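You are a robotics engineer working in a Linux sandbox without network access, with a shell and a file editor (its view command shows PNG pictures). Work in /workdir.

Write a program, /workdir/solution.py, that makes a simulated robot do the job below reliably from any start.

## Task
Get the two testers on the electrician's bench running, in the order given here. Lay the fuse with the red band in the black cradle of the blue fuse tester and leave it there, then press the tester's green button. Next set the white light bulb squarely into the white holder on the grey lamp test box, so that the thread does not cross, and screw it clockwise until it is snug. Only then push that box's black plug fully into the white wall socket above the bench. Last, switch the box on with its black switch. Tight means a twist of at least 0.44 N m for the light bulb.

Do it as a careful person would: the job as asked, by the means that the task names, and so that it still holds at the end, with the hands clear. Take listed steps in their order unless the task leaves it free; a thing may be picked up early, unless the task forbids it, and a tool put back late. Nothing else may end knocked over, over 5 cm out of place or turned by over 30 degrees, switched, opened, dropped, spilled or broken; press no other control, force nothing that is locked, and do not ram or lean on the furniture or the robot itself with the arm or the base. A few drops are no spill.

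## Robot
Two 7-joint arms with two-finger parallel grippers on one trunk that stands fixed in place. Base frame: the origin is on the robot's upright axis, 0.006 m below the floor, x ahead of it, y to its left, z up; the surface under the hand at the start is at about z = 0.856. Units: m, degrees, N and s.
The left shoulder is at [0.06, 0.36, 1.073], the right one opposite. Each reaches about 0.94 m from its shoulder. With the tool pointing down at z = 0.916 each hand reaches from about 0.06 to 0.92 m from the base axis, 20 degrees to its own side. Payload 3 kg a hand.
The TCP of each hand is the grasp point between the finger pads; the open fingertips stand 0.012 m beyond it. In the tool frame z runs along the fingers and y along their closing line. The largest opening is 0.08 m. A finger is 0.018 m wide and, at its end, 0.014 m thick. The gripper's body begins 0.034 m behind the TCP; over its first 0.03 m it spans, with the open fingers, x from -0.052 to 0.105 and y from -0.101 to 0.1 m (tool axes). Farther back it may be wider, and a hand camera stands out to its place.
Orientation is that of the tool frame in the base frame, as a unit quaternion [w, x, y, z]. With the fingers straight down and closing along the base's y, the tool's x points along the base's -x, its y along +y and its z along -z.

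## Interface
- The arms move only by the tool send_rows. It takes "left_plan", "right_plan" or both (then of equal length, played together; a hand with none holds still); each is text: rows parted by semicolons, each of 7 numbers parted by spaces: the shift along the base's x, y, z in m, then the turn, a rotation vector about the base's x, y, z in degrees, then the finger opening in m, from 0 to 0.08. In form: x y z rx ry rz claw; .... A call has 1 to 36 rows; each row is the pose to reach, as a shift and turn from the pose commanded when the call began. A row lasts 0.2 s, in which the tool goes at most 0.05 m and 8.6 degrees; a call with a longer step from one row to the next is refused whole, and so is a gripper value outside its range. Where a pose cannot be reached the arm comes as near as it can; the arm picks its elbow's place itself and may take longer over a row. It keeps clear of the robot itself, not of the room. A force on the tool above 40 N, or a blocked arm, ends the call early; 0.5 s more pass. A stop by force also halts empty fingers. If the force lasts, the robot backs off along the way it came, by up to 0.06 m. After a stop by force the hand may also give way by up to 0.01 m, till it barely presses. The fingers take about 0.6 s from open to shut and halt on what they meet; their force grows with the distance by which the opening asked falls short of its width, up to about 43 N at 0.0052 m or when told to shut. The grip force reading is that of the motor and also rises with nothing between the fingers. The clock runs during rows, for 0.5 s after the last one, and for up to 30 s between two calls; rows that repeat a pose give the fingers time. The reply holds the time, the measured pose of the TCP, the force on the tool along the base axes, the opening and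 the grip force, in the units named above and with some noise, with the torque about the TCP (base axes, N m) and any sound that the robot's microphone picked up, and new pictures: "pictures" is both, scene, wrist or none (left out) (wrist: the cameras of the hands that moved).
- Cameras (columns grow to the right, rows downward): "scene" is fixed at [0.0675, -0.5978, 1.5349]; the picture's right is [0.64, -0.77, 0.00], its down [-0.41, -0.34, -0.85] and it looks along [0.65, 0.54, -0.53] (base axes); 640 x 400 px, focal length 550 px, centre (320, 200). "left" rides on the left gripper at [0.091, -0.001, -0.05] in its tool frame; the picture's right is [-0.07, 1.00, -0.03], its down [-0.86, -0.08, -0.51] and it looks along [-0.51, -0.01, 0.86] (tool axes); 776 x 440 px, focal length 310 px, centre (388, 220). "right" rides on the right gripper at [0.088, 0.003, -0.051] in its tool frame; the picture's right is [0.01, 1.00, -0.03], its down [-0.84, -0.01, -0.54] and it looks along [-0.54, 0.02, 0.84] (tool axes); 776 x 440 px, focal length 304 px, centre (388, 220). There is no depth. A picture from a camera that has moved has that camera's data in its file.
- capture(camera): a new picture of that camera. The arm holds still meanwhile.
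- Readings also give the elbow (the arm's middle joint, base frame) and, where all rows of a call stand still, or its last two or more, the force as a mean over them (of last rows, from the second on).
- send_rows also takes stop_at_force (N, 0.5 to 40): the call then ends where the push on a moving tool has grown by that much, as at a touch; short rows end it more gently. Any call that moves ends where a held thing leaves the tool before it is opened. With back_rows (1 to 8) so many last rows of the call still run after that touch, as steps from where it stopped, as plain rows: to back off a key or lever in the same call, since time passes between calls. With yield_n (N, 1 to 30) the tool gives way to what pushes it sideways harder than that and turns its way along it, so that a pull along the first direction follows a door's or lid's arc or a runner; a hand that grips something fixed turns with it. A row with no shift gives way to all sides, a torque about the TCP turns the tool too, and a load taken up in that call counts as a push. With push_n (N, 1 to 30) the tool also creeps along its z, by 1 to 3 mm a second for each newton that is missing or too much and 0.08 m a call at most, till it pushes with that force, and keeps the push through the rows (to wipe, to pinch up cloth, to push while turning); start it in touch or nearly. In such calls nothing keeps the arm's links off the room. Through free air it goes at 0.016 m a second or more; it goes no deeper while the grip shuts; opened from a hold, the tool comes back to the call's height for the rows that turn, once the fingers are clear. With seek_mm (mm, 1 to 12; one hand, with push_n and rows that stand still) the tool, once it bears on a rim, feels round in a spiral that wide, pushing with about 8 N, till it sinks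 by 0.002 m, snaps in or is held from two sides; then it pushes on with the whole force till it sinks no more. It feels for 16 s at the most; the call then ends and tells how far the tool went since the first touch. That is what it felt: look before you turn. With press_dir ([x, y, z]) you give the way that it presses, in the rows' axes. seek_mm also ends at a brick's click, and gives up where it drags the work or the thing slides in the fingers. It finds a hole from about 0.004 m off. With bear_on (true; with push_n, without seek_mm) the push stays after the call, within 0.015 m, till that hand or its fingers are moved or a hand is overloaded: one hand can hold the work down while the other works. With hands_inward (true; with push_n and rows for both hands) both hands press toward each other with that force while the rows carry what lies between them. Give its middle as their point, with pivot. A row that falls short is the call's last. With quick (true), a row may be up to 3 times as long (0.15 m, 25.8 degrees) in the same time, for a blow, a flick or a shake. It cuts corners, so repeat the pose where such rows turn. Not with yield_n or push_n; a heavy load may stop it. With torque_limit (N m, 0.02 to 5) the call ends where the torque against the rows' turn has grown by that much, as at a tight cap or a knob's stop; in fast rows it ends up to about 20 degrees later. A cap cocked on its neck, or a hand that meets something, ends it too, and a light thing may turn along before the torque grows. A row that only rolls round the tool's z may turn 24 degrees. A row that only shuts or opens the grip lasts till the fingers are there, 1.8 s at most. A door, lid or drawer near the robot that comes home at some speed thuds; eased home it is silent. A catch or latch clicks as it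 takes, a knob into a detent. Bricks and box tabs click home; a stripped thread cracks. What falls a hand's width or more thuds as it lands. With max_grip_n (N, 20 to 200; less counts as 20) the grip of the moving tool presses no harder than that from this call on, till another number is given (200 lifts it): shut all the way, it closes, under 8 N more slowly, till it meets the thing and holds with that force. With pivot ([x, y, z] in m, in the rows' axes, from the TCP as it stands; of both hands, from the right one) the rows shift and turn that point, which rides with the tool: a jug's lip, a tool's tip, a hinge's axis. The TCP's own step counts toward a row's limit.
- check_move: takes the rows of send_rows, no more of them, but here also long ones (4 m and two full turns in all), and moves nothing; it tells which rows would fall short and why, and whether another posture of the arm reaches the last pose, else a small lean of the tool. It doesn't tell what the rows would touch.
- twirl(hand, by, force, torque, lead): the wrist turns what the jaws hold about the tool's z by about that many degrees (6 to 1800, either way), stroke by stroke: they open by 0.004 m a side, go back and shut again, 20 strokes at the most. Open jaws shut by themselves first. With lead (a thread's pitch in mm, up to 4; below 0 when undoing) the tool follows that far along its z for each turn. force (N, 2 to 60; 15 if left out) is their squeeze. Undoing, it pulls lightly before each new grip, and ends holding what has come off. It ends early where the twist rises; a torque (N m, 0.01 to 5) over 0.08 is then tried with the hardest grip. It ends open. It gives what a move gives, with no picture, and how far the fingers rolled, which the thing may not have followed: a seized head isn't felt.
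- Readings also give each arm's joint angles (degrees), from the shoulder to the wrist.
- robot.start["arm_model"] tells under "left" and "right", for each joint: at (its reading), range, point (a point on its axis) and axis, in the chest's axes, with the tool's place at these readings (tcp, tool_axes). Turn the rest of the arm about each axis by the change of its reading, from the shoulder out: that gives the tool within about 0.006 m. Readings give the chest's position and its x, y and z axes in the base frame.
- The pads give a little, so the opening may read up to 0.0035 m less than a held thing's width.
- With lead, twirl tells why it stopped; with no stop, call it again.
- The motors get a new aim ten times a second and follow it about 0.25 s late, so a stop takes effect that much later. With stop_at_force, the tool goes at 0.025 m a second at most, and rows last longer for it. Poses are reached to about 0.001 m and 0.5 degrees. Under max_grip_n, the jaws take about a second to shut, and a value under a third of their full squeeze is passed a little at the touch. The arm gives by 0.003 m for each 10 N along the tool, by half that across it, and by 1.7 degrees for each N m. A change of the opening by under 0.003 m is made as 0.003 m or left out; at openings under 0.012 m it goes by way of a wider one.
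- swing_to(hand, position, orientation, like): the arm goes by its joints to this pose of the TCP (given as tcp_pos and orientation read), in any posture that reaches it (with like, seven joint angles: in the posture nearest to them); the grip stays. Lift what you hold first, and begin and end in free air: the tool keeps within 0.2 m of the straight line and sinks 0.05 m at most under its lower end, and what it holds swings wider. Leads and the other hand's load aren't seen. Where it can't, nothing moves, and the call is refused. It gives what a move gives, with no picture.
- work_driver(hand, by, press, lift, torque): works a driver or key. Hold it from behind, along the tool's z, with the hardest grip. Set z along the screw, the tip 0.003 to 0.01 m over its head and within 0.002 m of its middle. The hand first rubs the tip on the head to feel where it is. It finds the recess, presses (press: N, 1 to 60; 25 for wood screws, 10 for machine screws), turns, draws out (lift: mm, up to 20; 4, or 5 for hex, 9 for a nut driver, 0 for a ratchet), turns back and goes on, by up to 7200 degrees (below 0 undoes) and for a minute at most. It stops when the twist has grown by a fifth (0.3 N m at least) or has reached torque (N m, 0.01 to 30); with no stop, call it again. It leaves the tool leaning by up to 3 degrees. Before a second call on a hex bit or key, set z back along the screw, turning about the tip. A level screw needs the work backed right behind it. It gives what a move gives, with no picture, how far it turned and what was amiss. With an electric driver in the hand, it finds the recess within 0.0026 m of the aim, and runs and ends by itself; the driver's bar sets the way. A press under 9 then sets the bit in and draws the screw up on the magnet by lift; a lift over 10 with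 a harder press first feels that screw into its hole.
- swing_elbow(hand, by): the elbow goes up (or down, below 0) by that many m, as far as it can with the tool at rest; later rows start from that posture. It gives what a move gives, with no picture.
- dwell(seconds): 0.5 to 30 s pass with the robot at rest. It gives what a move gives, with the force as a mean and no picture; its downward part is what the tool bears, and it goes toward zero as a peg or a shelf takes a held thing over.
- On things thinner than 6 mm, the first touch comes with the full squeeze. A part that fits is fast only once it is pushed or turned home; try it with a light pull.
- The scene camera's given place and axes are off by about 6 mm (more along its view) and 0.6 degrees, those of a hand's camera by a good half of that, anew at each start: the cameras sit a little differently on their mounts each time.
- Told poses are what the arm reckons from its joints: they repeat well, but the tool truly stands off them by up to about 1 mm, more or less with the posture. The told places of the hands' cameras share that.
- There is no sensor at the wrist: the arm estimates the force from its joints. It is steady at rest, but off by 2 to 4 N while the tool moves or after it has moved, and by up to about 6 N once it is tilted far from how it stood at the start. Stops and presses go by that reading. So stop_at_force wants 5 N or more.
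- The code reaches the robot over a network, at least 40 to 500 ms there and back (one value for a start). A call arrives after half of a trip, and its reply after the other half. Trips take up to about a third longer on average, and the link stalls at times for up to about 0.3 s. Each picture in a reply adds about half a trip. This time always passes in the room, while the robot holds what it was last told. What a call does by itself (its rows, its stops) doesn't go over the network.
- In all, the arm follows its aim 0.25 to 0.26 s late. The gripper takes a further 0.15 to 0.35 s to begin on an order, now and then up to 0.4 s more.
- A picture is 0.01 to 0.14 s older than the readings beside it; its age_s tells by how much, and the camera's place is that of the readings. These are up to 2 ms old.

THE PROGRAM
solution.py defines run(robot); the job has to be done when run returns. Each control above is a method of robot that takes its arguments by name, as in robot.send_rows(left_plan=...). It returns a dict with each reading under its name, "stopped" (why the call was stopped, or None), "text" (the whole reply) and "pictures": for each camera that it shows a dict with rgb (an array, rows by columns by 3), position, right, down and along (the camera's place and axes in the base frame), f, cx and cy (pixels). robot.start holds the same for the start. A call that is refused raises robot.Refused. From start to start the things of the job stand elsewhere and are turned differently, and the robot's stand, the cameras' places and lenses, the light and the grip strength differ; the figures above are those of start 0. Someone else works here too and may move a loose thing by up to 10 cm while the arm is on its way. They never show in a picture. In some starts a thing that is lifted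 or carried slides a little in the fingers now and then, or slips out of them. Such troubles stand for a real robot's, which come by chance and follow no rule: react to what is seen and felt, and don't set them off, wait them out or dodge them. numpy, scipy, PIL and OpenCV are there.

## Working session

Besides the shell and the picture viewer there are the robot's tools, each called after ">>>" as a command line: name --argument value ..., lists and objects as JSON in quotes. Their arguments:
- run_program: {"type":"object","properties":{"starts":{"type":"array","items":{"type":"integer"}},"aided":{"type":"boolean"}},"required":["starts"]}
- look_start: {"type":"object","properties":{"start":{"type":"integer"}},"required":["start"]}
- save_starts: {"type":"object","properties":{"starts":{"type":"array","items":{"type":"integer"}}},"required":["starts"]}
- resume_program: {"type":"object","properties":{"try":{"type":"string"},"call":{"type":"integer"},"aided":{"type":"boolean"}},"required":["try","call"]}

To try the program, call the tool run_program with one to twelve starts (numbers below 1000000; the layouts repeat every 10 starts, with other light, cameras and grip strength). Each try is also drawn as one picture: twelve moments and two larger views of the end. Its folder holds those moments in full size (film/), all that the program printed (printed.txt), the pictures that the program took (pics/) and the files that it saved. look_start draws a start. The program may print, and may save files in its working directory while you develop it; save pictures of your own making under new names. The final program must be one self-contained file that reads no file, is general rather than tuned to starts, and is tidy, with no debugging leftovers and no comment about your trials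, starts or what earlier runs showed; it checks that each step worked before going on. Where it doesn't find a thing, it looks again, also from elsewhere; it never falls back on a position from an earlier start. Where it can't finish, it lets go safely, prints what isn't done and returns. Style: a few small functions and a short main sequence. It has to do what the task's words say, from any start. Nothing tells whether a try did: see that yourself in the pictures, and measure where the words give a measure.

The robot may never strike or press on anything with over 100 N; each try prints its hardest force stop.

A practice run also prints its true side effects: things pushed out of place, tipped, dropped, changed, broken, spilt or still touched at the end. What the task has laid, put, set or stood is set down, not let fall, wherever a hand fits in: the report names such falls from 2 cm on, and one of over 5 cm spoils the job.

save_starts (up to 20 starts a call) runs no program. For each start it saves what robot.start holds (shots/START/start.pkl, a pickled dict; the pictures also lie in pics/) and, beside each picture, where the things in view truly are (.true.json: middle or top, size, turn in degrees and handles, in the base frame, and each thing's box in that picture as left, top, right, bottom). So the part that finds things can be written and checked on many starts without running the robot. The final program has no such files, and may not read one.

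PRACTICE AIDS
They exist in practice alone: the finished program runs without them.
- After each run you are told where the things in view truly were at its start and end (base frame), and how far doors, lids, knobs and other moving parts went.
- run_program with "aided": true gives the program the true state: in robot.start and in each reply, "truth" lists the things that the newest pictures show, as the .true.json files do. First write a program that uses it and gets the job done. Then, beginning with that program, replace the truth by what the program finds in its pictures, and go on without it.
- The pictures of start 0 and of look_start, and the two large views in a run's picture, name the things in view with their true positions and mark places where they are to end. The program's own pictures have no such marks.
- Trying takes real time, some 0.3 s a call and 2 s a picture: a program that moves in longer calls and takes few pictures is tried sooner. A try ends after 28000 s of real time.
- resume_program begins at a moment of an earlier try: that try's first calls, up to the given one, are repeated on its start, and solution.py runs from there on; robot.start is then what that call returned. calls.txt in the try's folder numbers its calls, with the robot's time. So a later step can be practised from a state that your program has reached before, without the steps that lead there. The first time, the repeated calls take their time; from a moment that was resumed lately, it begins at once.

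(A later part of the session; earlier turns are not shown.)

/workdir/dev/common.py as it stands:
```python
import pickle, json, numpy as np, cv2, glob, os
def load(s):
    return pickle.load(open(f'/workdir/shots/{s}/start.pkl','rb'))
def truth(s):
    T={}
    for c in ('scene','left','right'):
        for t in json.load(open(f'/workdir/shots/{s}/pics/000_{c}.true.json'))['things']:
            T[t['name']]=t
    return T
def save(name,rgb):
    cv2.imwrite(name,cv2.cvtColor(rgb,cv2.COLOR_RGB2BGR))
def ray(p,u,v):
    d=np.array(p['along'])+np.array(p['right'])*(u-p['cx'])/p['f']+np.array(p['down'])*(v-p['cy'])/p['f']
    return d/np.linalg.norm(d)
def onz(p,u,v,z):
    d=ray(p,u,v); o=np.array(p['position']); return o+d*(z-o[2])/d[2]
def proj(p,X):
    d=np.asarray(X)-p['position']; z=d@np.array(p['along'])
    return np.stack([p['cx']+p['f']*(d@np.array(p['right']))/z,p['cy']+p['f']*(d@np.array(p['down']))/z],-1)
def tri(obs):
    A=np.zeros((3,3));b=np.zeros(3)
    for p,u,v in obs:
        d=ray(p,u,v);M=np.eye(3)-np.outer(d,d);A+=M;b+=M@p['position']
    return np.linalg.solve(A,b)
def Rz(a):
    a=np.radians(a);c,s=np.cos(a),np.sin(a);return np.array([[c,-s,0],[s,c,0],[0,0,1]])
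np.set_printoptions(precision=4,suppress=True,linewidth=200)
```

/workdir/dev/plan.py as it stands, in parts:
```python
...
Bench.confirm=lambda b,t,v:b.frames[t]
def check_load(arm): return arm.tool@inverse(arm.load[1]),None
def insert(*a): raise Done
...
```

```bash
cd /workdir && sed -i 's/def check_load(arm): return arm.tool@inverse(arm.load\[1\]),None/def check_load(arm): return Match(99,1,arm.tool@inverse(arm.load[1])),None/' dev/plan.py && sed -i 's#plan.py $s$#plan.py $s 2>\&1 | grep -v "^ \\|^Trace"#' dev/pp && cat dev/pp && dev/pp fuse,button 0 1 2 3 4 5 6 7 8 9 | cut -c1-200 | grep -v '^ok.*button';  dev/pp all 18 3 | cut -c1-420; cp -r dev/src dev/src_022
```

```text
#!/bin/bash
# usage: dev/pp STEPS cases...   (offline planner on two cores)
s=$1; shift; printf '%s\n' "$@" | timeout ${T:-560} xargs -P2 -n1 python3 /workdir/dev/plan.py $s 2>&1 | grep -v "^ \|^Trace"
ok  1 fuse [c0.3 -121/0/-0.0>-94/0/-0.0 gap16 o28 n7 0s] calls 27 1s
ok  0 fuse [c1.6 -89/10/-0.2>-174/10/-0.2 gap10 o60 n7 0s] calls 29 1s
ok  3 fuse [c0.6 75/10/+0.2>85/10/+0.2 gap10 o28 n7 0s] calls 24 1s
ok  2 fuse [c0.3 -167/0/-0.0>-90/0/-0.0 gap16 o28 n7 0s] calls 28 1s
ok  4 fuse [c0.6 -133/10/-0.2>-85/10/-0.2 gap10 o28 n7 0s] calls 26 1s
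ok  5 fuse [c0.3 -27/0/-0.0>-95/0/-0.0 gap16 o28 n7 0s] calls 29 1s
ok  6 fuse [c0.3 -111/0/-0.0>-95/0/-0.0 gap6 o28 n7 0s] calls 27 1s
ok  7 fuse [c0.3 54/0/-0.0>94/0/-0.0 gap11 o28 n7 0s] calls 25 1s
ok  8 fuse [c0.3 -7/0/-0.0>-90/0/-0.0 gap16 o28 n7 0s] calls 29 1s
ok  9 fuse [c0.3 -26/0/-0.0>-83/0/-0.0 gap8 o28 n7 0s] calls 25 1s
ok  3 all [c2.9 39/31/+0.5>39/31/+0.5 gap4 o54 n7 0s] put plug [-0.17 -0.05] 116 [c1.1 26/40/-0.6>19/40/-0.6 gap60 o60 n7 0s] put lamp test box [-0.17  0.19] -8 [c2.5 90/60/-0.9>30/60/-0.9 gap12 o80 n8 2s] [c1.9 23/0/+0.0>-3/90/+1.0 gap33 o54 n9 2s] [c1.5 57/43/+0.6>6/15/+0.1 gap11 o30 n6 0s] calls 237 39s
ok  18 all [c6.5 -51/43/-0.6>-51/43/-0.6 gap11 o68 n7 0s] put plug [-0.14 -0.17] 115 [c0.1 8/0/-0.0>1/0/-0.0 gap50 o60 n7 1s] put lamp test box [-0.17  0.04] 3 [c0.1 1/0/+0.0>1/0/-0.0 gap57 o60 n7 1s] put lamp test box [-0.17  0.04] 3 [c0.1 1/0/+0.0>1/0/-0.0 gap57 o60 n7 1s] put lamp test box [-0.17  0.04] 3 [c2.5 0/30/-0.5>-35/30/-0.5 gap17 o80 n8 10s] [c4.6 -27/40/-0.6>31/66/+0.5 gap6 o68 n9 1s] [c0.2 91/50/+0.8>91
```

>>> run_program --starts '[0,1,6,7,8]' --aided true

```text
start 0: the program ran to its end; ended at 838 s after 478 calls; force stops 5, the hardest at 46 N; side effects: none; picture: runs/022_start0/film.png
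truly, at the start (base frame, m): red fuse middle [0.609, 0.108, 0.865], turned 1.0 degrees; fuse cradle top [0.451, 0.264, 0.898], turned -84.0 degrees; fuse test button middle [0.54, 0.228, 0.902], slid to -0.0 (shut 0.0, open 0.004); lamp test box middle [0.749, -0.134, 0.904], turned 7.0 degrees; lamp test box plug middle [0.777, -0.368, 0.878], turned 152.0 degrees; lamp test box socket middle [0.96, -0.334, 1.026], turned -83.0 degrees; lamp test switch middle [0.808, -0.21, 0.885], turned to -0.0 degrees (shut 0.0, open 50.0); caps drawer middle [0.811, 0.152, 1.313], slid to 0.0251 (shut 0.0, open 0.128); buttons drawer middle [0.798, 0.251, 1.248], slid to 0.0253 (shut 0.0, open 0.128); couplers drawer middle [0.835, 0.155, 1.248], slid to 0.0 (shut 0.0, open 0.128); spares drawer middle [0.848, 0.056, 1.313], slid to -0.0 (shut 0.0, open 0.128); bushes drawer middle [0.848, 0.056, 1.248], slid to 0.0 (shut 0.0, open 0.128); tails drawer middle [0.823, 0.254, 1.313], slid to 0.0 (shut 0.0, open 0.128); markers drawer middle [0.872, -0.143, 1.248], slid to -0.0 (shut 0.0, open 0.128); lock rings drawer middle [0.86, -0.044, 1.248], slid to 0.0 (shut 0.0, open 0.128); labels drawer middle [0.811, 0.353, 1.248], slid to -0.0 (shut 0.0, open 0.128)
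truly, at the end (base frame, m): red fuse middle [0.451, 0.268, 0.906], turned -84.0 degrees; fuse cradle top [0.451, 0.264, 0.898], turned -84.0 degrees; fuse test button middle [0.54, 0.228, 0.902], slid to -0.0 (shut 0.0, open 0.004); lamp test box middle [0.728, -0.159, 0.904], turned -12.0 degrees; lamp test box plug middle [0.947, -0.335, 1.026], turned -83.0 degrees; lamp test box socket middle [0.96, -0.334, 1.026], turned -83.0 degrees; lamp test switch middle [0.76, -0.25, 0.885], turned to -0.0 degrees (shut 0.0, open 50.0); voltage pen middle [0.443, 0.477, 0.865], turned -73.0 degrees; double socket plate middle [0.457, -0.293, 0.87], turned -82.0 degrees; double socket plate middle [0.458, -0.292, 0.861], turned -85.0 degrees; fuse tester middle [0.491, 0.268, 0.882], turned -84.0 degrees; cable connector middle [0.517, -0.523, 0.866], turned 7.0 degrees; cable connector middle [0.499, -0.569, 0.866], turned 106.0 degrees
truly, parts that move: fuse test button slides from 0 (shut) to 4 (open) mm: -0 at the start, -0 to 3.2 on the way, -0 at the end; lamp test switch turns from 0 (shut) to 50 (open) degrees: -0 at the start, -0 to -0 on the way, -0 at the end; caps drawer slides from 0 (shut) to 128 (open) mm: 25.1 at the start, 25.1 to 25.1 on the way, 25.1 at the end; buttons drawer slides from 0 (shut) to 128 (open) mm: 25.3 at the start, 25.3 to 25.3 on the way, 25.3 at the end; couplers drawer slides from 0 (shut) to 128 (open) mm: 0 at the start, 0 to 0 on the way, 0 at the end; spares drawer slides from 0 (shut) to 128 (open) mm: -0 at the start, -0 to -0 on the way, -0 at the end; bushes drawer slides from 0 (shut) to 128 (open) mm: 0 at the start, 0 to 0 on the way, 0 at the end; tails drawer slides from 0 (shut) to 128 (open) mm: 0 at the start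, 0 to 0 on the way, 0 at the end
Not done, as the plug is not fully in: plug in, switch on

start 1: the program ran to its end; ended at 896 s after 510 calls; force stops 0; side effects: none; picture: runs/022_start1/film.png
truly, at the start (base frame, m): red fuse middle [0.589, 0.087, 0.861], turned 59.0 degrees; fuse cradle top [0.456, 0.269, 0.893], turned -94.0 degrees; fuse test button middle [0.538, 0.218, 0.897], slid to -0.0 (shut 0.0, open 0.004); lamp test box middle [0.752, -0.11, 0.899], turned -107.0 degrees; lamp test box plug middle [0.82, -0.34, 0.873], turned -61.0 degrees; lamp test box socket middle [0.857, -0.409, 1.022], turned -92.0 degrees; lamp test switch middle [0.659, -0.135, 0.881], turned to -0.0 degrees (shut 0.0, open 50.0); caps drawer middle [0.809, 0.093, 1.309], slid to -0.0 (shut 0.0, open 0.128); bushes packet middle [0.763, -0.006, 1.242], turned -96.0 degrees; tails drawer middle [0.812, 0.193, 1.309], slid to 0.0 (shut 0.0, open 0.128); couplers drawer middle [0.809, 0.093, 1.244], slid to -0.0 (shut 0.0, open 0.128); blanks drawer middle [0.809, 0.093, 1.374], slid to 0.0 (shut 0.0, open 0.128); tails packet middle [0.815, 0.193, 1.307], turned -92.0 degrees; buttons drawer middle [0.812, 0.193, 1.244], slid to 0.0 (shut 0.0, open 0.128); chocs drawer middle [0.812, 0.193, 1.374], slid to 0.0 (shut 0.0, open 0.128); bushes drawer middle [0.78, -0.006, 1.244], slid to 0.0254 (shut 0.0, open 0.128)
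truly, at the end (base frame, m): red fuse middle [0.458, 0.272, 0.902], turned 86.0 degrees; fuse cradle top [0.457, 0.269, 0.893], turned -94.0 degrees; fuse test button middle [0.538, 0.218, 0.897], slid to -0.0 (shut 0.0, open 0.004); lamp test box middle [0.751, -0.111, 0.899], turned -107.0 degrees; lamp test box plug middle [0.843, -0.409, 1.022], turned -92.0 degrees; lamp test box socket middle [0.857, -0.409, 1.022], turned -92.0 degrees; lamp test switch middle [0.657, -0.135, 0.893], turned to 50.0 degrees (shut 0.0, open 50.0); cable connector middle [0.39, -0.527, 0.862], turned -2.0 degrees; double socket plate middle [0.361, -0.288, 0.865], turned -90.0 degrees; cable connector middle [0.43, -0.531, 0.862], turned -61.0 degrees; double socket plate middle [0.362, -0.287, 0.856], turned -93.0 degrees; cable connector middle [0.365, -0.571, 0.862], turned 97.0 degrees; connectors bin middle [0.428, -0.575, 0.887], turned -92.0 degrees; cable connector middle [0.413, -0.567, 0.862], turned 65.0 degrees; double socket plate middle [0.466, -0.295, 0.865], turned -90.0 degrees; cable connector middle [0.473, -0.547, 0.862], turned 166.0 degrees
truly, parts that move: fuse test button slides from 0 (shut) to 4 (open) mm: -0 at the start, -0 to 2.7 on the way, -0 at the end; lamp test switch turns from 0 (shut) to 50 (open) degrees: -0 at the start, -0 to 50 on the way, 50 at the end; caps drawer slides from 0 (shut) to 128 (open) mm: -0 at the start, -0 to -0 on the way, -0 at the end; tails drawer slides from 0 (shut) to 128 (open) mm: 0 at the start, 0 to 0 on the way, 0 at the end; couplers drawer slides from 0 (shut) to 128 (open) mm: -0 at the start, -0 to -0 on the way, -0 at the end; blanks drawer slides from 0 (shut) to 128 (open) mm: 0 at the start, 0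 to 0 on the way, 0 at the end; buttons drawer slides from 0 (shut) to 128 (open) mm: 0 at the start, 0 to 0 on the way, 0 at the end; chocs drawer slides from 0 (shut) to 128 (open) mm: 0 at the start, 0 to 0 on the way, 0 at the end

start 6: the program ran to its end; ended at 886 s after 452 calls; force stops 1, the hardest at 40 N; side effects: none; picture: runs/022_start6/film.png
truly, at the start (base frame, m): red fuse middle [0.531, 0.064, 0.861], turned 69.0 degrees; fuse cradle top [0.406, 0.227, 0.894], turned -95.0 degrees; fuse test button middle [0.486, 0.174, 0.898], slid to -0.0 (shut 0.0, open 0.004); lamp test box middle [0.674, -0.305, 0.9], turned 0.0 degrees; lamp test box plug middle [0.707, -0.44, 0.874], turned -90.0 degrees; lamp test box socket middle [0.8, -0.43, 1.023], turned -92.0 degrees; lamp test switch middle [0.724, -0.387, 0.882], turned to -0.0 degrees (shut 0.0, open 50.0); pipe clip middle [0.665, -0.225, 1.439], turned 93.0 degrees; saddles drawer middle [0.717, -0.227, 1.31], slid to 0.0254 (shut 0.0, open 0.128); clips drawer middle [0.717, -0.227, 1.44], slid to 0.0251 (shut 0.0, open 0.128); earths drawer middle [0.742, -0.228, 1.375], slid to 0.0 (shut 0.0, open 0.128); pins packet middle [0.732, -0.028, 1.373], turned -96.0 degrees; markers drawer middle [0.742, -0.228, 1.245], slid to -0.0 (shut 0.0, open 0.128); spares drawer middle [0.749, -0.028, 1.31], slid to -0.0 (shut 0.0, open 0.128); ties packet middle [0.732, -0.028, 1.438], turned -96.0 degrees; pins drawer middle [0.749, -0.028, 1.375], slid to 0.0 (shut 0.0, open 0.128)
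truly, at the end (base frame, m): red fuse middle [0.4, 0.234, 0.903], turned 84.0 degrees; fuse cradle top [0.406, 0.229, 0.894], turned -96.0 degrees; fuse test button middle [0.486, 0.175, 0.898], slid to -0.0 (shut 0.0, open 0.004); lamp test box middle [0.639, -0.312, 0.9], turned -24.0 degrees; lamp test box plug middle [0.786, -0.43, 1.023], turned -92.0 degrees; lamp test box socket middle [0.8, -0.43, 1.023], turned -92.0 degrees; lamp test switch middle [0.651, -0.408, 0.893], turned to 49.9 degrees (shut 0.0, open 50.0); light bulb middle [0.603, -0.296, 0.978], turned 63.0 degrees; double socket plate middle [0.309, -0.312, 0.866], turned -91.0 degrees; double socket plate middle [0.409, -0.316, 0.866], turned -90.0 degrees; cable connector middle [0.332, -0.548, 0.863], turned -2.0 degrees; links packet middle [0.717, 0.273, 1.308], turned -96.0 degrees; double socket plate middle [0.31, -0.311, 0.857], turned -94.0 degrees; cable connector middle [0.373, -0.552, 0.863], turned -61.0 degrees; double socket plate middle [0.407, -0.314, 0.857], turned -94.0 degrees; connectors bin middle [0.371, -0.595, 0.888], turned -92.0 degrees
truly, parts that move: fuse test button slides from 0 (shut) to 4 (open) mm: -0 at the start, -0 to 3.2 on the way, -0 at the end; lamp test switch turns from 0 (shut) to 50 (open) degrees: -0 at the start, -0 to 49.9 on the way, 49.9 at the end; saddles drawer slides from 0 (shut) to 128 (open) mm: 25.4 at the start, 25.4 to 25.4 on the way, 25.4 at the end; clips drawer slides from 0 (shut) to 128 (open) mm: 25.1 at the start, 25.1 to 25.1 on the way, 25.1 at the end; earths drawer slides from 0 (shut) to 128 (open) mm: 0 at the start, 0 to 0 on the way, 0 at the end; markers drawer slides from 0 (shut) to 128 (open) mm: -0 at the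 start, -0 to -0 on the way, -0 at the end; spares drawer slides from 0 (shut) to 128 (open) mm: -0 at the start, -0 to -0 on the way, -0 at the end; pins drawer slides from 0 (shut) to 128 (open) mm: 0 at the start, 0 to 0 on the way, 0 at the end

start 7: the program ran to its end; ended at 837 s after 458 calls; force stops 1, the hardest at 40 N; side effects: none; picture: runs/022_start7/film.png
truly, at the start (base frame, m): red fuse middle [0.395, 0.271, 0.851], turned 54.0 degrees; fuse cradle top [0.497, 0.288, 0.883], turned -86.0 degrees; fuse test button middle [0.585, 0.249, 0.887], slid to -0.0 (shut 0.0, open 0.004); lamp test box middle [0.842, -0.09, 0.889], turned -117.0 degrees; lamp test box plug middle [0.917, -0.258, 0.865], turned -13.0 degrees; lamp test box socket middle [0.963, -0.324, 1.012], turned -85.0 degrees; lamp test switch middle [0.746, -0.098, 0.871], turned to -0.0 degrees (shut 0.0, open 50.0); links packet middle [0.801, 0.366, 1.297], turned -89.0 degrees; lugs packet middle [0.801, 0.366, 1.362], turned -89.0 degrees; links drawer middle [0.818, 0.367, 1.299], slid to 0.0251 (shut 0.0, open 0.128); lugs drawer middle [0.818, 0.367, 1.364], slid to 0.0251 (shut 0.0, open 0.128); grommets packet middle [0.801, 0.366, 1.427], turned -89.0 degrees; tails drawer middle [0.851, 0.269, 1.299], slid to 0.0 (shut 0.0, open 0.128); chocs drawer middle [0.851, 0.269, 1.364], slid to 0.0 (shut 0.0, open 0.128); buttons drawer middle [0.851, 0.269, 1.234], slid to 0.0 (shut 0.0, open 0.128); grommets drawer middle [0.818, 0.367, 1.429], slid to 0.0252 (shut 0.0, open 0.128)
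truly, at the end (base frame, m): red fuse middle [0.496, 0.29, 0.892], turned -88.0 degrees; fuse cradle top [0.497, 0.288, 0.883], turned -86.0 degrees; fuse test button middle [0.585, 0.249, 0.887], slid to -0.0 (shut 0.0, open 0.004); lamp test box middle [0.852, -0.171, 0.889], turned -119.0 degrees; lamp test box plug middle [0.948, -0.325, 1.012], turned -84.0 degrees; lamp test box socket middle [0.963, -0.324, 1.012], turned -85.0 degrees; lamp test switch middle [0.756, -0.175, 0.882], turned to 50.0 degrees (shut 0.0, open 50.0); voltage pen middle [0.48, 0.509, 0.851], turned -75.0 degrees; cable connector middle [0.512, -0.494, 0.852], turned 5.0 degrees; double socket plate middle [0.461, -0.262, 0.855], turned -84.0 degrees; cable connector middle [0.492, -0.539, 0.852], turned 103.0 degrees
truly, parts that move: fuse test button slides from 0 (shut) to 4 (open) mm: -0 at the start, -0 to 2.7 on the way, -0 at the end; lamp test switch turns from 0 (shut) to 50 (open) degrees: -0 at the start, -0 to 50 on the way, 50 at the end; links drawer slides from 0 (shut) to 128 (open) mm: 25.1 at the start, 25.1 to 25.1 on the way, 25.1 at the end; lugs drawer slides from 0 (shut) to 128 (open) mm: 25.1 at the start, 25.1 to 25.1 on the way, 25.1 at the end; tails drawer slides from 0 (shut) to 128 (open) mm: 0 at the start, 0 to 0 on the way, 0 at the end; chocs drawer slides from 0 (shut) to 128 (open) mm: 0 at the start, 0 to 0 on the way, 0 at the end; buttons drawer slides from 0 (shut) to 128 (open) mm: 0 at the start, 0 to 0 on the way, 0 at the end; grommets drawer slides from 0 (shut) to 128 (open) mm: 25.2 at the start, 25.2 to 25.2 on the way, 25.2 at the end

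start 8: the program ran to its end; ended at 182 s after 120 calls; force stops 5, the hardest at 91 N; side effects: none; picture: runs/022_start8/film.png
truly, at the start (base frame, m): red fuse middle [0.394, 0.106, 0.864], turned -7.0 degrees; fuse cradle top [0.51, 0.194, 0.897], turned -90.0 degrees; fuse test button middle [0.595, 0.148, 0.901], slid to -0.0 (shut 0.0, open 0.004); lamp test box middle [0.782, -0.413, 0.903], turned 8.0 degrees; lamp test box plug middle [0.891, -0.282, 0.877], turned 113.0 degrees; lamp test box socket middle [0.922, -0.467, 1.025], turned -92.0 degrees; pins drawer middle [0.846, -0.064, 1.377], slid to 0.0253 (shut 0.0, open 0.128); couplers drawer middle [0.85, 0.036, 1.247], slid to 0.0251 (shut 0.0, open 0.128)
truly, at the end (base frame, m): red fuse middle [0.394, 0.106, 0.864], turned -7.0 degrees; fuse cradle top [0.51, 0.194, 0.897], turned -90.0 degrees; fuse test button middle [0.595, 0.148, 0.901], slid to -0.0 (shut 0.0, open 0.004); lamp test box middle [0.828, -0.441, 0.903], turned 30.0 degrees; lamp test box plug middle [0.889, -0.276, 0.877], turned 117.0 degrees; lamp test box socket middle [0.922, -0.467, 1.025], turned -92.0 degrees; double socket plate middle [0.429, -0.349, 0.869], turned -93.0 degrees; double socket plate middle [0.43, -0.348, 0.86], turned -96.0 degrees; double socket plate middle [0.531, -0.353, 0.869], turned -90.0 degrees; cable connector middle [0.454, -0.585, 0.865], turned -2.0 degrees; voltage pen middle [0.537, 0.414, 0.864], turned -82.0 degrees; double socket plate middle [0.529, -0.351, 0.86], turned -94.0 degrees; cable connector middle [0.43, -0.628, 0.865], turned 97.0 degrees; cable connector middle [0.495, -0.589, 0.865], turned -61.0 degrees
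truly, parts that move: fuse test button slides from 0 (shut) to 4 (open) mm: -0 at the start, -0 to -0 on the way, -0 at the end; pins drawer slides from 0 (shut) to 128 (open) mm: 25.3 at the start, 25.3 to 25.3 on the way, 25.3 at the end; couplers drawer slides from 0 (shut) to 128 (open) mm: 25.1 at the start, 25.1 to 25.1 on the way, 25.1 at the end; lamp test switch turns from 0 (shut) to 50 (open) degrees: -0 at the start, -0 to -0 on the way, -0 at the end; markers drawer slides from 0 (shut) to 128 (open) mm: 25.4 at the start, 25.4 to 25.4 on the way, 25.4 at the end; earths drawer slides from 0 (shut) to 128 (open) mm: 25.3 at the start, 25.3 to 25.3 on the way, 25.3 at the end; saddles drawer slides from 0 (shut) to 128 (open) mm: -0 at the start, -0 to -0 on the way, -0 at the end; clips drawer slides from 0 (shut) to 128 (open) mm: 0 at the start, 0 to 0 on the way, 0 at the end
Not done, as the right arm was stopped on its way: find the bench, lay the fuse, press the button, make room at the box, fit the bulb, plug in, switch on
```

```bash
cd /workdir && dev/lg 022_start8 | head -30; A='## plug_in' dev/lg 022_start0; dev/lg 022_start[167] '^(!|#!|## )'
```

```text
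=== 022_start8
## find_the_bench call 0 cpu 1
# calib left sup 0.64 ev 31 [-1.1 -4.7 -2.]
# calib right sup 0.68 ev 35 [-1.7 5.8 0.2]
#0 [8] fit wall socket sup 0.93 ev 193 err [0.6 3.2 -2.5] yaw -1 tilt 0.0 (true -92 90)
!19 swing_to r t 29.9 [0.6958, -0.437, 0.931] F [-2.0, -1.2, 4.6] M [0.43, 0.0, -0.03] w 0.0798 dq 26.0 stopped (right hand): the force on the tool pa
#! FAILED the right arm was stopped on its way
## recover call 19 cpu 2
## find_the_bench call 19 cpu 2
# calib left sup 0.65 ev 32 [-1.1 -3.8 -2.4]
# calib right sup 0.69 ev 36 [-1. 5.1 -0.4]
#1 [27] fit wall socket sup 0.91 ev 187 err [-1.7 1.9 -1.6] yaw -1 tilt 0.0 (true -92 90)
!42 swing_to r t 65.2 [0.6703, -0.5259, 0.9211] F [-2.3, -0.6, 4.0] M [0.19, -0.09, 0.04] w 0.0798 dq 31.2 stopped (right hand): the force on the tool
#! FAILED the right arm was stopped on its way
## recover call 42 cpu 3
## find_the_bench call 42 cpu 3
# calib left sup 0.64 ev 31 [-1. -3.8 -2.2]
# calib right sup 0.69 ev 36 [-1.4 5.3 -0.3]
#2 [50] fit wall socket sup 0.92 ev 191 err [-0.3 1.8 -1.7] yaw -1 tilt 0.0 (true -92 90)
#3 [69] fit wall socket sup 0.73 ev 189 err [-0.5 0.3 0.1] yaw -2 tilt 0.0 (true -92 90)
!72 swing_to r t 110.3 [0.7233, -0.4569, 0.945] F [0.0, -0.8, 0.1] M [-0.08, 0.24, -0.18] w 0.08 dq 5.7 stopped (right hand): the force on the tool pa
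#! FAILED the right arm was stopped on its way
## recover call 72 cpu 5
## find_the_bench call 72 cpu 5
# calib left sup 0.65 ev 32 [-1.1 -3.6 -2.]
# calib right sup 0.68 ev 35 [-1.3 5.7 -0.4]
#4 [80] fit wall socket sup 0.93 ev 193 err [-1.6 1.6 -1.5] yaw -1 tilt 0.0 (true -92 90)
!93 swing_to r t 140.0 [0.7595, -0.5516, 0.9421] F [-0.1, -2.3, 1.8] M [0.17, 0.15, -0.13] w 0.0796 dq 39.8 stopped (right hand): the force on the too
#! FAILED the right arm was stopped on its way
## recover call 93 cpu 6
=== 022_start0
## plug_in call 198 cpu 35
#28 [214] fit plug sup 0.75 ev 178 err [0.3 1.7 -0.2] yaw 149 tilt 1.9 (true 149 1)
# chose of 1272 cost 2.1 61/22/0.4 -> 7/70/-0.9 gap 27 open 0.054
#29 [217] confirm plug sup 0.65 ev 49 err [0.1 0.9 -0.1] yaw 149 tilt 1.9 (true 149 1)
#30 [221] held plug sup 0.46 ev 14 err [-0.2 0.4 1.1] yaw 149 tilt 1.9 (true 149 1)
# slide [0.6 0.1 -0.2] [0. 0.1 -0.] w 0.036
# chose of 12 cost 1.2 61/21/0.4 -> 7/70/-0.9 gap 25 open 0.046
#31 [237] held plug sup 0.40 ev 8 err [-0.3 0.8 1.5] yaw -83 tilt 89.8 (true -83 90)
# slide [0.1 0.4 -0.2] [-0. 0.1 -0.] w 0.036
#32 [237] confirm wall socket sup 0.59 ev 21 err [-0.2 1.1 5.7] yaw 7 tilt 0.0 (true -83 90)
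!239 r t 420.8 [0.9157, -0.3393, 1.0316] F [-7.6, -1.7, 2.0] M [0.16, -0.15, -0.03] w 0.036 {'force': 36} 
#33 [241] held plug sup 0.40 ev 8 err [-0.1 1.1 1.7] yaw -83 tilt 89.7 (true -83 90)
# slide [0.3 -0.3 -0.1] [0. 0.1 -0.] w 0.036
#34 [241] confirm wall socket sup 0.61 ev 22 err [-0.2 1.1 5.3] yaw 7 tilt 0.0 (true -83 90)
!243 r t 426.0 [0.917, -0.3386, 1.0296] F [-4.6, 0.0, 1.1] M [0.08, 0.1, -0.06] w 0.036 {'force': 36} 
#35 [245] held plug sup 0.56 ev 21 err [-0.4 0.5 0.8] yaw -83 tilt 86.5 (true -84 90)
# slide [0.6 -0.5 -0.3] [-0. 3.7 -0.] w 0.036
#36 [245] confirm wall socket sup 0.61 ev 23 err [-0.1 1. 4.8] yaw 7 tilt 0.0 (true -83 90)
!247 r t 431.9 [0.9163, -0.3385, 1.0341] F [-6.2, -1.0, 2.6] M [0.25, 0.1, 0.0] w 0.036 {'force': 36} 
#37 [249] held plug sup 0.51 ev 17 err [-0.2 0.9 0.9] yaw -83 tilt 89.9 (true -83 94)
# slide [-0.4 0.3 -0.3] [-0. 0. -0.] w 0.036
#38 [249] confirm wall socket sup 0.59 ev 21 err [-0.4 1. 6.4] yaw 7 tilt 0.0 (true -83 90)
!251 r t 437.1 [0.9163, -0.3364, 1.0325] F [-8.3, -0.4, 2.7] M [0.36, 0.07, 0.05] w 0.036 {'force': 36} 
#39 [253] held plug sup 0.49 ev 16 err [0.2 0.4 0.2] yaw -83 tilt 90.2 (true -83 94)
# slide [-0.3 -0.2 -0.4] [-0. 0. -0.] w 0.036
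#40 [253] confirm wall socket sup 0.61 ev 23 err [-0.4 0.9 6.2] yaw 7 tilt 0.0 (true -83 90)
!255 r t 442.6 [0.9167, -0.3361, 1.0319] F [-7.8, -0.6, 2.6] M [0.19, -0.01, -0.03] w 0.036 {'force': 36} 
#41 [257] held plug sup 0.48 ev 15 err [0.2 1.1 0.5] yaw -83 tilt 90.2 (true -83 94)
# slide [0.1 0.4 -0.1] [-0. -0. -0.] w 0.036
#42 [257] confirm wall socket sup 0.58 ev 21 err [-0.3 1. 6.9] yaw 7 tilt 0.0 (true -83 90)
!259 r t 448.0 [0.9171, -0.3382, 1.0307] F [-7.8, 0.3, 3.5] M [0.24, 0.13, -0.02] w 0.036 {'force': 36} 
#43 [261] held plug sup 0.49 ev 15 err [0.7 0.3 0.9] yaw -83 tilt 90.0 (true -83 94)
# slide [0.4 0.1 0.1] [0. -0. 0.] w 0.036
#44 [261] confirm wall socket sup 0.59 ev 21 err [-0.1 1.1 6.9] yaw 7 tilt 0.0 (true -83 90)
!263 r t 453.5 [0.9173, -0.3398, 1.0307] F [-9.2, -0.4, 2.6] M [0.15, 0.16, -0.07] w 0.036 {'force': 36} 
#! FAILED the plug does not go into the wall socket
## recover call 264 cpu 44
#45 [265] held plug sup 0.53 ev 18 err [0.5 1. 0.9] yaw -83 tilt 90.0 (true -83 94)
# slide [0. -0.2 -0.6] [0. 0. 0.] w 0.036
#! FAILED the right hand finds no clear way
## plug_in call 265 cpu 45
!268 r t 461.1 [0.7293, -0.3599, 1.0097] F [-1.5, 0.0, 0.9] M [0.2, 0.04, 0.03] w 0.08 thud 
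#46 [278] fit plug sup 0.68 ev 131 err [-0.3 0.6 0.9] yaw -179 tilt 13.2 (true -179 13)
#47 [290] fit plug sup 0.76 ev 176 err [0.1 0.7 0.6] yaw -179 tilt 12.3 (true -179 13)
# chose of 544 cost 3.6 70/20/0.3 -> 15/84/-0.6 gap 25 open 0.068
#48 [296] confirm plug sup 0.65 ev 49 err [-0.1 0.6 0.6] yaw -179 tilt 12.4 (true -179 13)
#49 [300] held plug sup 0.60 ev 29 err [-0.1 0.4 1.] yaw -179 tilt 12.5 (true -179 13)
# slide [-0.2 0.3 -0.4] [0. 0.1 -0.] w 0.0539
# chose of 8 cost 0.9 71/20/0.3 -> 15/84/-0.6 gap 25 open 0.064
#50 [314] held plug sup 0.61 ev 29 err [-0.7 0.9 0.5] yaw -83 tilt 90.0 (true -82 90)
# slide [0.4 -0.4 -0.2] [0. 0.2 0.] w 0.0539
#51 [314] confirm wall socket sup 0.64 ev 40 err [3.6 -0.3 3.4] yaw 6 tilt 0.0 (true -83 90)
!316 r t 542.6 [0.9338, -0.3359, 1.0274] F [-7.6, -1.9, 4.3] M [0.1, -0.05, 0.02] w 0.0539 {'force': 36} snap 
#52 [339] fit plug sup 0.62 ev 126 err [-0.2 0.8 1.1] yaw -82 tilt 89.2 (true -83 90)
#! FAILED the plug is not fully in
## recover call 339 cpu 57
## plug_in call 339 cpu 57
#53 [353] fit plug sup 0.63 ev 131 err [-0.2 0.6 0.9] yaw -84 tilt 89.1 (true -83 90)
# chose of 24 cost 0.5 17/72/-0.8 -> 17/72/-0.8 gap 54 open 0.000
#54 [359] confirm plug sup 0.60 ev 41 err [0.1 0.4 1.6] yaw -84 tilt 89.1 (true -83 90)
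!361 r t 628.9 [0.912, -0.344, 1.0252] F [-6.1, -2.6, 3.5] M [0.26, 0.15, -0.02] w 0.0 {'force': 38} 
#55 [384] fit plug sup 0.62 ev 124 err [0.2 0.7 0.8] yaw -83 tilt 89.7 (true -83 90)
#! FAILED the plug is not fully in
## recover call 384 cpu 62
## plug_in call 384 cpu 62
#56 [398] fit plug sup 0.59 ev 113 err [0. 0.7 0.5] yaw -83 tilt 89.7 (true -83 90)
# chose of 24 cost 0.5 17/72/-0.8 -> 17/72/-0.8 gap 54 open 0.000
#57 [406] confirm plug sup 0.57 ev 36 err [0.2 0.4 1.6] yaw -83 tilt 89.7 (true -83 90)
!408 r t 713.0 [0.9118, -0.3441, 1.0255] F [-7.5, -2.1, 4.3] M [0.17, 0.15, -0.22] w 0.0 {'force': 38} 
#58 [428] fit plug sup 0.58 ev 109 err [0. 0.5 1.] yaw -83 tilt 89.6 (true -83 90)
#! FAILED the plug is not fully in
## recover call 428 cpu 66
## plug_in call 428 cpu 66
#59 [445] fit plug sup 0.55 ev 93 err [-0.1 0.5 0.8] yaw -83 tilt 89.6 (true -83 90)
# chose of 24 cost 0.5 17/72/-0.8 -> 17/72/-0.8 gap 54 open 0.000
#60 [451] confirm plug sup 0.57 ev 36 err [0.3 0.5 1.7] yaw -83 tilt 89.7 (true -83 90)
!453 r t 795.3 [0.9119, -0.3438, 1.0257] F [-7.9, -1.3, 3.9] M [0.05, -0.01, -0.14] w 0.0 {'force': 38} 
#61 [475] fit plug sup 0.63 ev 130 err [0. 0.9 0.6] yaw -83 tilt 89.8 (true -83 90)
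#! FAILED the plug is not fully in
## recover call 475 cpu 71
cpu 70 pictures 87
=== 022_start1
## find_the_bench call 0 cpu 1
## lay_the_fuse call 48 cpu 12
!96 l t 154.5 [0.4572, 0.2706, 0.9139] F [1.2, 0.6, 0.1] M [-0.14, 0.39, 0.03] w 0.0156 {'force': 6} 
## press_the_button call 107 cpu 24
!114 l t 183.4 [0.5387, 0.2164, 0.9112] F [0.6, 0.0, 3.2] M [-0.07, 0.32, 0.0] w 0.0 {'force': 10} click 
## make_room_at_the_box call 115 cpu 24
## set_down call 151 cpu 42
!152 r t 264.1 [0.6782, -0.4272, 0.8862] F [-0.5, 1.7, 1.0] M [0.11, -0.13, -0.18] w 0.036 {'force': 6} 
#! FAILED the plug is no longer where it was
## recover call 183 cpu 65
#! FAILED the plug is no longer where it was
## recover call 207 cpu 82
## fit_the_bulb call 237 cpu 86
#! FAILED the right hand finds no clear way
## recover call 260 cpu 91
## set_down call 272 cpu 92
!273 r t 485.4 [0.7009, -0.5469, 0.9318] F [-1.3, 2.5, -0.8] M [-0.07, 0.01, -0.11] w 0.0574 {'force': 6} 
!275 r t 489.0 [0.7023, -0.5489, 0.9376] F [-1.0, 2.2, -1.2] M [0.05, 0.1, -0.1] w 0.0732 
#! FAILED the right hand was stopped on its way
## fit_the_bulb call 275 cpu 92
!276 swing_to r t 490.3 [0.7004, -0.5484, 0.9708] F [0.4, 2.8, -1.5] M [0.11, 0.1, -0.08] w 0.0732 dq 0.8 stopped (right hand): the arm was blocked; t
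#! FAILED the right arm was stopped on its way
## recover call 276 cpu 92
!278 r t 492.7 [0.7008, -0.5484, 0.9717] F [0.2, 2.1, -1.8] M [0.15, 0.02, -0.03] w 0.0799 
#! FAILED the right hand was stopped on its way
## fit_the_bulb call 278 cpu 92
#! FAILED the right hand finds no clear way
## recover call 308 cpu 98
## set_down call 311 cpu 99
!312 r t 553.6 [0.7009, -0.5455, 0.9319] F [0.9, 1.5, 2.5] M [0.38, 0.11, 0.15] w 0.0578 {'force': 6} 
## fit_the_bulb call 316 cpu 99
!361 r t 632.5 [0.7617, -0.0719, 1.0069] F [4.2, 1.8, 1.4] M [-0.04, 0.28, 0.0] w 0.0576 {'force': 6} 
!392 r t 699.6 [0.7612, -0.0723, 1.007] F [-0.1, 3.6, 0.3] M [0.07, -0.1, -0.38] w 0.0574 {'torque_limit': 0.7} 
## plug_in call 395 cpu 106
!439 r t 774.1 [0.8311, -0.4082, 1.022] F [-6.2, 1.1, 2.6] M [0.37, 0.23, 0.14] w 0.0533 {'force': 36} snap 
## switch_on call 458 cpu 112
!488 r t 860.7 [0.6453, -0.1305, 0.8914] F [-0.7, 0.4, 1.8] M [0.05, -0.08, -0.05] w 0.0288 click 
=== 022_start6
## find_the_bench call 0 cpu 1
!18 swing_to r t 28.9 [0.5907, -0.4697, 0.9212] F [-0.2, -0.4, 0.7] M [-0.11, 0.03, 0.12] w 0.08 dq 5.5 stopped (right hand): the force on the tool pa
#! FAILED the right arm was stopped on its way
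## recover call 18 cpu 2
## find_the_bench call 18 cpu 2
## recover call 35 cpu 3
## find_the_bench call 35 cpu 3
## lay_the_fuse call 63 cpu 11
!110 l t 178.9 [0.4067, 0.2348, 0.9178] F [-1.0, 1.5, 0.5] M [0.01, 0.03, -0.03] w 0.0157 {'force': 6} 
## press_the_button call 121 cpu 23
!127 l t 209.1 [0.4873, 0.1736, 0.9119] F [-0.5, 1.5, 2.9] M [-0.03, -0.05, -0.06] w 0.0 {'force': 10} click 
## make_room_at_the_box call 128 cpu 23
## set_down call 158 cpu 37
!159 r t 276.6 [0.6112, -0.2932, 0.9426] F [-0.5, -0.3, -8.1] M [0.2, -0.14, 0.11] w 0.04 {'force': 6} 
## set_down call 215 cpu 63
!216 r t 390.9 [0.6442, -0.505, 0.888] F [1.5, 1.2, -0.4] M [0.16, -0.04, 0.11] w 0.036 {'force': 6} 
## set_down call 241 cpu 87
!242 r t 456.2 [0.6437, -0.505, 0.887] F [1.3, -0.1, -1.3] M [0.16, 0.02, 0.1] w 0.036 {'force': 6} 
## set_down call 267 cpu 110
!268 r t 521.5 [0.6435, -0.505, 0.8874] F [0.9, 0.9, -2.9] M [0.03, 0.04, 0.14] w 0.036 {'force': 6} 
## fit_the_bulb call 282 cpu 112
!319 r t 611.8 [0.6074, -0.2948, 1.0088] F [-0.3, -0.5, -1.0] M [0.06, -0.07, 0.2] w 0.0568 {'force': 6} 
!338 r t 664.2 [0.6074, -0.2941, 1.0084] F [-1.3, -0.2, 1.0] M [0.03, -0.18, -0.02] w 0.0571 {'torque_limit': 0.7} 
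## plug_in call 341 cpu 119
## set_down call 367 cpu 141
!368 r t 735.5 [0.668, -0.5358, 0.8877] F [3.0, 1.5, -1.3] M [0.08, 0.23, 0.14] w 0.036 {'force': 6} 
!403 r t 797.4 [0.7721, -0.4294, 1.022] F [-3.1, -0.8, -4.0] M [0.17, -0.3, 0.48] w 0.0539 {'force': 36} snap 
## switch_on call 416 cpu 148
!435 r t 860.1 [0.6452, -0.4197, 0.8918] F [1.3, -0.3, -1.5] M [0.03, 0.34, -0.01] w 0.0287 click 
=== 022_start7
## find_the_bench call 0 cpu 1
## lay_the_fuse call 30 cpu 9
!85 l t 138.1 [0.4958, 0.2894, 0.904] F [-0.1, 0.5, -3.3] M [-0.21, 0.06, 0.0] w 0.0158 {'force': 6} 
## press_the_button call 96 cpu 24
!103 l t 167.6 [0.5856, 0.248, 0.9011] F [0.7, 0.6, 0.5] M [-0.14, 0.13, -0.12] w 0.0 {'force': 10} click 
## make_room_at_the_box call 104 cpu 24
## set_down call 139 cpu 49
!140 r t 249.1 [0.8021, -0.3646, 0.8753] F [-0.5, 0.1, 0.8] M [0.06, 0.0, -0.06] w 0.0405 {'force': 6} 
## fit_the_bulb call 180 cpu 58
!230 r t 401.7 [0.8498, -0.0808, 0.9965] F [-0.8, 1.5, 0.6] M [-0.08, 0.17, 0.08] w 0.0581 {'force': 6} 
!241 r t 442.7 [0.8502, -0.0811, 0.996] F [-0.7, -0.6, -0.5] M [0.18, 0.03, 0.23] w 0.0583 {'torque_limit': 0.7} 
## plug_in call 244 cpu 64
#! FAILED the right hand finds no clear way
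## recover call 268 cpu 69
## set_down call 272 cpu 70
!273 r t 498.2 [0.7698, -0.3581, 0.8741] F [-0.9, 1.1, 0.0] M [-0.21, -0.03, 0.07] w 0.0416 {'force': 6} 
## plug_in call 275 cpu 70
## set_down call 306 cpu 101
!307 r t 582.1 [0.7897, -0.3898, 0.8777] F [-0.4, 2.0, 0.0] M [-0.26, -0.01, 0.04] w 0.0367 {'force': 6} 
!369 r t 684.2 [0.9192, -0.327, 1.0129] F [-10.4, 1.8, -3.8] M [-0.2, 0.54, 0.19] w 0.0534 {'force': 36} 
!373 r t 690.5 [0.9367, -0.3252, 1.011] F [-1.8, 0.2, -1.7] M [-0.34, 0.42, 0.42] w 0.0534 {'force': 36} snap 
## switch_on call 393 cpu 115
!440 r t 807.5 [0.7445, -0.1691, 0.8806] F [-1.7, 1.2, -0.4] M [-0.06, 0.0, 0.0] w 0.0289 click 
```

```bash
cd /workdir && dev/lg 022_start[0167] '(fit wall|calib right)'; dev/lg 022_start[167] 'confirm wall'; A='## make_room' dev/lg 022_start1 | head -62
```

```text
=== 022_start0
# calib right sup 0.72 ev 38 [-3. 0.7 3.6]
#0 [8] fit wall socket sup 0.82 ev 144 err [-3.2 1.4 -2.1] yaw 9 tilt 0.0 (true -83 90)
#1 [24] fit wall socket sup 0.58 ev 117 err [-0.1 1.4 1.2] yaw 7 tilt 0.0 (true -83 90)
=== 022_start1
# calib right sup 0.71 ev 38 [-1.4 0.4 -4.1]
#0 [8] fit wall socket sup 0.87 ev 173 err [0. 1.9 -4.8] yaw -3 tilt 0.0 (true -92 90)
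#1 [23] fit wall socket sup 0.79 ev 220 err [-0.4 0.1 -1.1] yaw -1 tilt 0.0 (true -92 90)
=== 022_start6
# calib right sup 0.69 ev 36 [-4.8 0.5 3.4]
#0 [8] fit wall socket sup 0.89 ev 180 err [-2.4 -2.3 -1.6] yaw -3 tilt 0.0 (true -92 90)
# calib right sup 0.69 ev 36 [-3.7 -0.2 3.4]
#1 [26] fit wall socket sup 0.89 ev 180 err [-0.7 -2.2 -3.] yaw -3 tilt 0.0 (true -92 90)
# calib right sup 0.68 ev 35 [-3.8 0.3 2.5]
#2 [43] fit wall socket sup 0.88 ev 176 err [-2.9 -1.6 -1.7] yaw -3 tilt 0.0 (true -92 90)
#3 [53] fit wall socket sup 0.80 ev 225 err [-0.8 -0. -1.] yaw -3 tilt 0.0 (true -92 90)
=== 022_start7
# calib right sup 0.70 ev 37 [-2. 0.2 2.5]
#0 [8] fit wall socket sup 0.88 ev 179 err [-0.4 -1.8 -4.8] yaw 4 tilt 0.0 (true -85 90)
#1 [18] fit wall socket sup 0.78 ev 213 err [-0.8 -0.1 -0.9] yaw 4 tilt 0.0 (true -85 90)
=== 022_start1
#51 [437] confirm wall socket sup 0.76 ev 21 err [-0.9 -0.5 -0.3] yaw -2 tilt 0.0 (true -92 90)
=== 022_start6
#50 [401] confirm wall socket sup 0.67 ev 36 err [-1.9 0.7 -1.] yaw -1 tilt 0.0 (true -92 90)
=== 022_start7
#44 [367] confirm wall socket sup 0.77 ev 25 err [-0.9 -0.7 0.5] yaw 4 tilt 0.0 (true -85 90)
#46 [371] confirm wall socket sup 0.77 ev 25 err [-0.8 -0.4 0.4] yaw 4 tilt 0.0 (true -85 90)
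=== 022_start1
## make_room_at_the_box call 115 cpu 24
#21 [133] fit plug sup 0.75 ev 160 err [0.4 0.3 -0.6] yaw -61 tilt 1.6 (true -61 1)
# chose of 2304 cost 1.7 29/48/0.7 -> 29/50/0.8 gap 16 open 0.054
#22 [142] confirm plug sup 0.69 ev 61 err [0.7 0.5 -0.] yaw -61 tilt 1.5 (true -61 1)
#23 [146] held plug sup 0.57 ev 19 err [-2.3 -1.2 -0.] yaw -60 tilt 1.8 (true -60 13)
# slide [0.4 0.1 0.5] [0. 0. -0.] w 0.036
# chose of 36 cost 0.1 30/48/0.7 -> 29/50/0.8 gap 28 open 0.046
## set_down call 151 cpu 42
!152 r t 264.1 [0.6782, -0.4272, 0.8862] F [-0.5, 1.7, 1.0] M [0.11, -0.13, -0.18] w 0.036 {'force': 6} 
#24 [167] fit plug sup 0.77 ev 138 err [0.4 0.3 -2.4] yaw -76 tilt 44.5 (true -77 45)
#25 [177] fit plug sup 0.74 ev 134 err [-0.6 0.4 -1.6] yaw -76 tilt 44.9 (true -77 45)
# chose of 612 cost 2.7 -45/10/0.1 -> 3/50/0.8 gap 6 open 0.054
#! FAILED the plug is no longer where it was
#26 [183] confirm plug sup 0.04 ev -50 err [-66.5 -17.4 -0.5] yaw -77 tilt 44.9 (true -27 45)
## recover call 183 cpu 65
#27 [200] fit plug sup 0.75 ev 132 err [-0.3 1.2 -1.4] yaw -46 tilt 45.3 (true -46 45)
# chose of 324 cost 2.0 48/5/0.1 -> 44/50/0.8 gap 6 open 0.054
#! FAILED the plug is no longer where it was
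#28 [207] confirm plug sup 0.10 ev -37 err [-25.2 2. -5.9] yaw -46 tilt 45.3 (true -29 17)
## recover call 207 cpu 82
#29 [219] fit box sup 0.78 ev 228 err [-1. 0.3 -0.2] yaw -107 tilt 0.0 (true -107 0)
#30 [237] fit plug sup 0.75 ev 158 err [0.1 0.6 -0.5] yaw -29 tilt 17.7 (true -29 17)
## fit_the_bulb call 237 cpu 86
#31 [247] fit box sup 0.86 ev 252 err [-1.6 0.5 -0.1] yaw -107 tilt 0.0 (true -107 0)
#32 [253] fit bulb sup 0.70 ev 139 err [-0.9 -0.2 -0.2] yaw -1 tilt 0.7 (true 0 0)
# chose of 2052 cost 3.9 90/60/-0.9 -> -5/60/-0.9 gap 13 open 0.080
#33 [256] confirm bulb sup 0.58 ev 46 err [-0.5 -1.5 0.3] yaw 0 tilt 0.1 (true 0 0)
#34 [260] held bulb sup 0.63 ev 46 err [-0.1 -0.3 0.4] yaw 0 tilt 0.1 (true 0 0)
# slide [-0.8 0. 1.2] [0. 0. -0.] w 0.0576
#! FAILED the right hand finds no clear way
## recover call 260 cpu 91
#35 [261] held bulb sup 0.64 ev 47 err [-0. -0.3 0.3] yaw 0 tilt 0.1 (true 0 0)
# slide [0.1 -0.1 0.] [0. 0. -0.] w 0.0576
# chose of 112 cost 0.1 90/60/-0.9 -> 90/60/-0.9 gap 22 open 0.068
## set_down call 272 cpu 92
!273 r t 485.4 [0.7009, -0.5469, 0.9318] F [-1.3, 2.5, -0.8] M [-0.07, 0.01, -0.11] w 0.0574 {'force': 6} 
!275 r t 489.0 [0.7023, -0.5489, 0.9376] F [-1.0, 2.2, -1.2] M [0.05, 0.1, -0.1] w 0.0732 
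#! FAILED the right hand was stopped on its way
## fit_the_bulb call 275 cpu 92
!276 swing_to r t 490.3 [0.7004, -0.5484, 0.9708] F [0.4, 2.8, -1.5] M [0.11, 0.1, -0.08] w 0.0732 dq 0.8 stopped (right hand): the arm was blocked; t
#! FAILED the right arm was stopped on its way
## recover call 276 cpu 92
!278 r t 492.7 [0.7008, -0.5484, 0.9717] F [0.2, 2.1, -1.8] M [0.15, 0.02, -0.03] w 0.0799 
#! FAILED the right hand was stopped on its way
## fit_the_bulb call 278 cpu 92
#36 [289] fit box sup 0.90 ev 274 err [-1.9 0.4 0.2] yaw -107 tilt 0.0 (true -107 0)
#37 [298] fit bulb sup 0.64 ev 114 err [-1. -0.2 -0.1] yaw -1 tilt 0.9 (true 0 0)
# chose of 2448 cost 3.9 -60/60/-0.9 -> -35/60/-0.9 gap 13 open 0.080
#38 [304] confirm bulb sup 0.62 ev 54 err [-0.6 0.9 0.3] yaw 0 tilt 0.2 (true 0 0)
#39 [308] held bulb sup 0.35 ev 4 err [-0.7 0.9 0.1] yaw 0 tilt 0.2 (true 0 0)
# slide [-0.3 -0.2 0.1] [-0. -0. -0.] w 0.0578
#! FAILED the right hand finds no clear way
## recover call 308 cpu 98
#40 [309] held bulb sup 0.35 ev 4 err [-0.6 0.7 0.1] yaw 0 tilt 0.1 (true 0 0)
# slide [-0.1 -0. 0.1] [-0. -0. -0.] w 0.0578
# chose of 180 cost 0.1 -60/60/-0.9 -> -60/60/-0.9 gap 22 open 0.068
## set_down call 311 cpu 99
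!312 r t 553.6 [0.7009, -0.5455, 0.9319] F [0.9, 1.5, 2.5] M [0.38, 0.11, 0.15] w 0.0578 {'force': 6} 
## fit_the_bulb call 316 cpu 99
#41 [326] fit box sup 0.89 ev 270 err [-2. 0.8 0.1] yaw -106 tilt 0.0 (true -107 0)
#42 [335] fit bulb sup 0.65 ev 117 err [-0.5 0.3 -0.1] yaw -1 tilt 1.0 (true 0 0)
```

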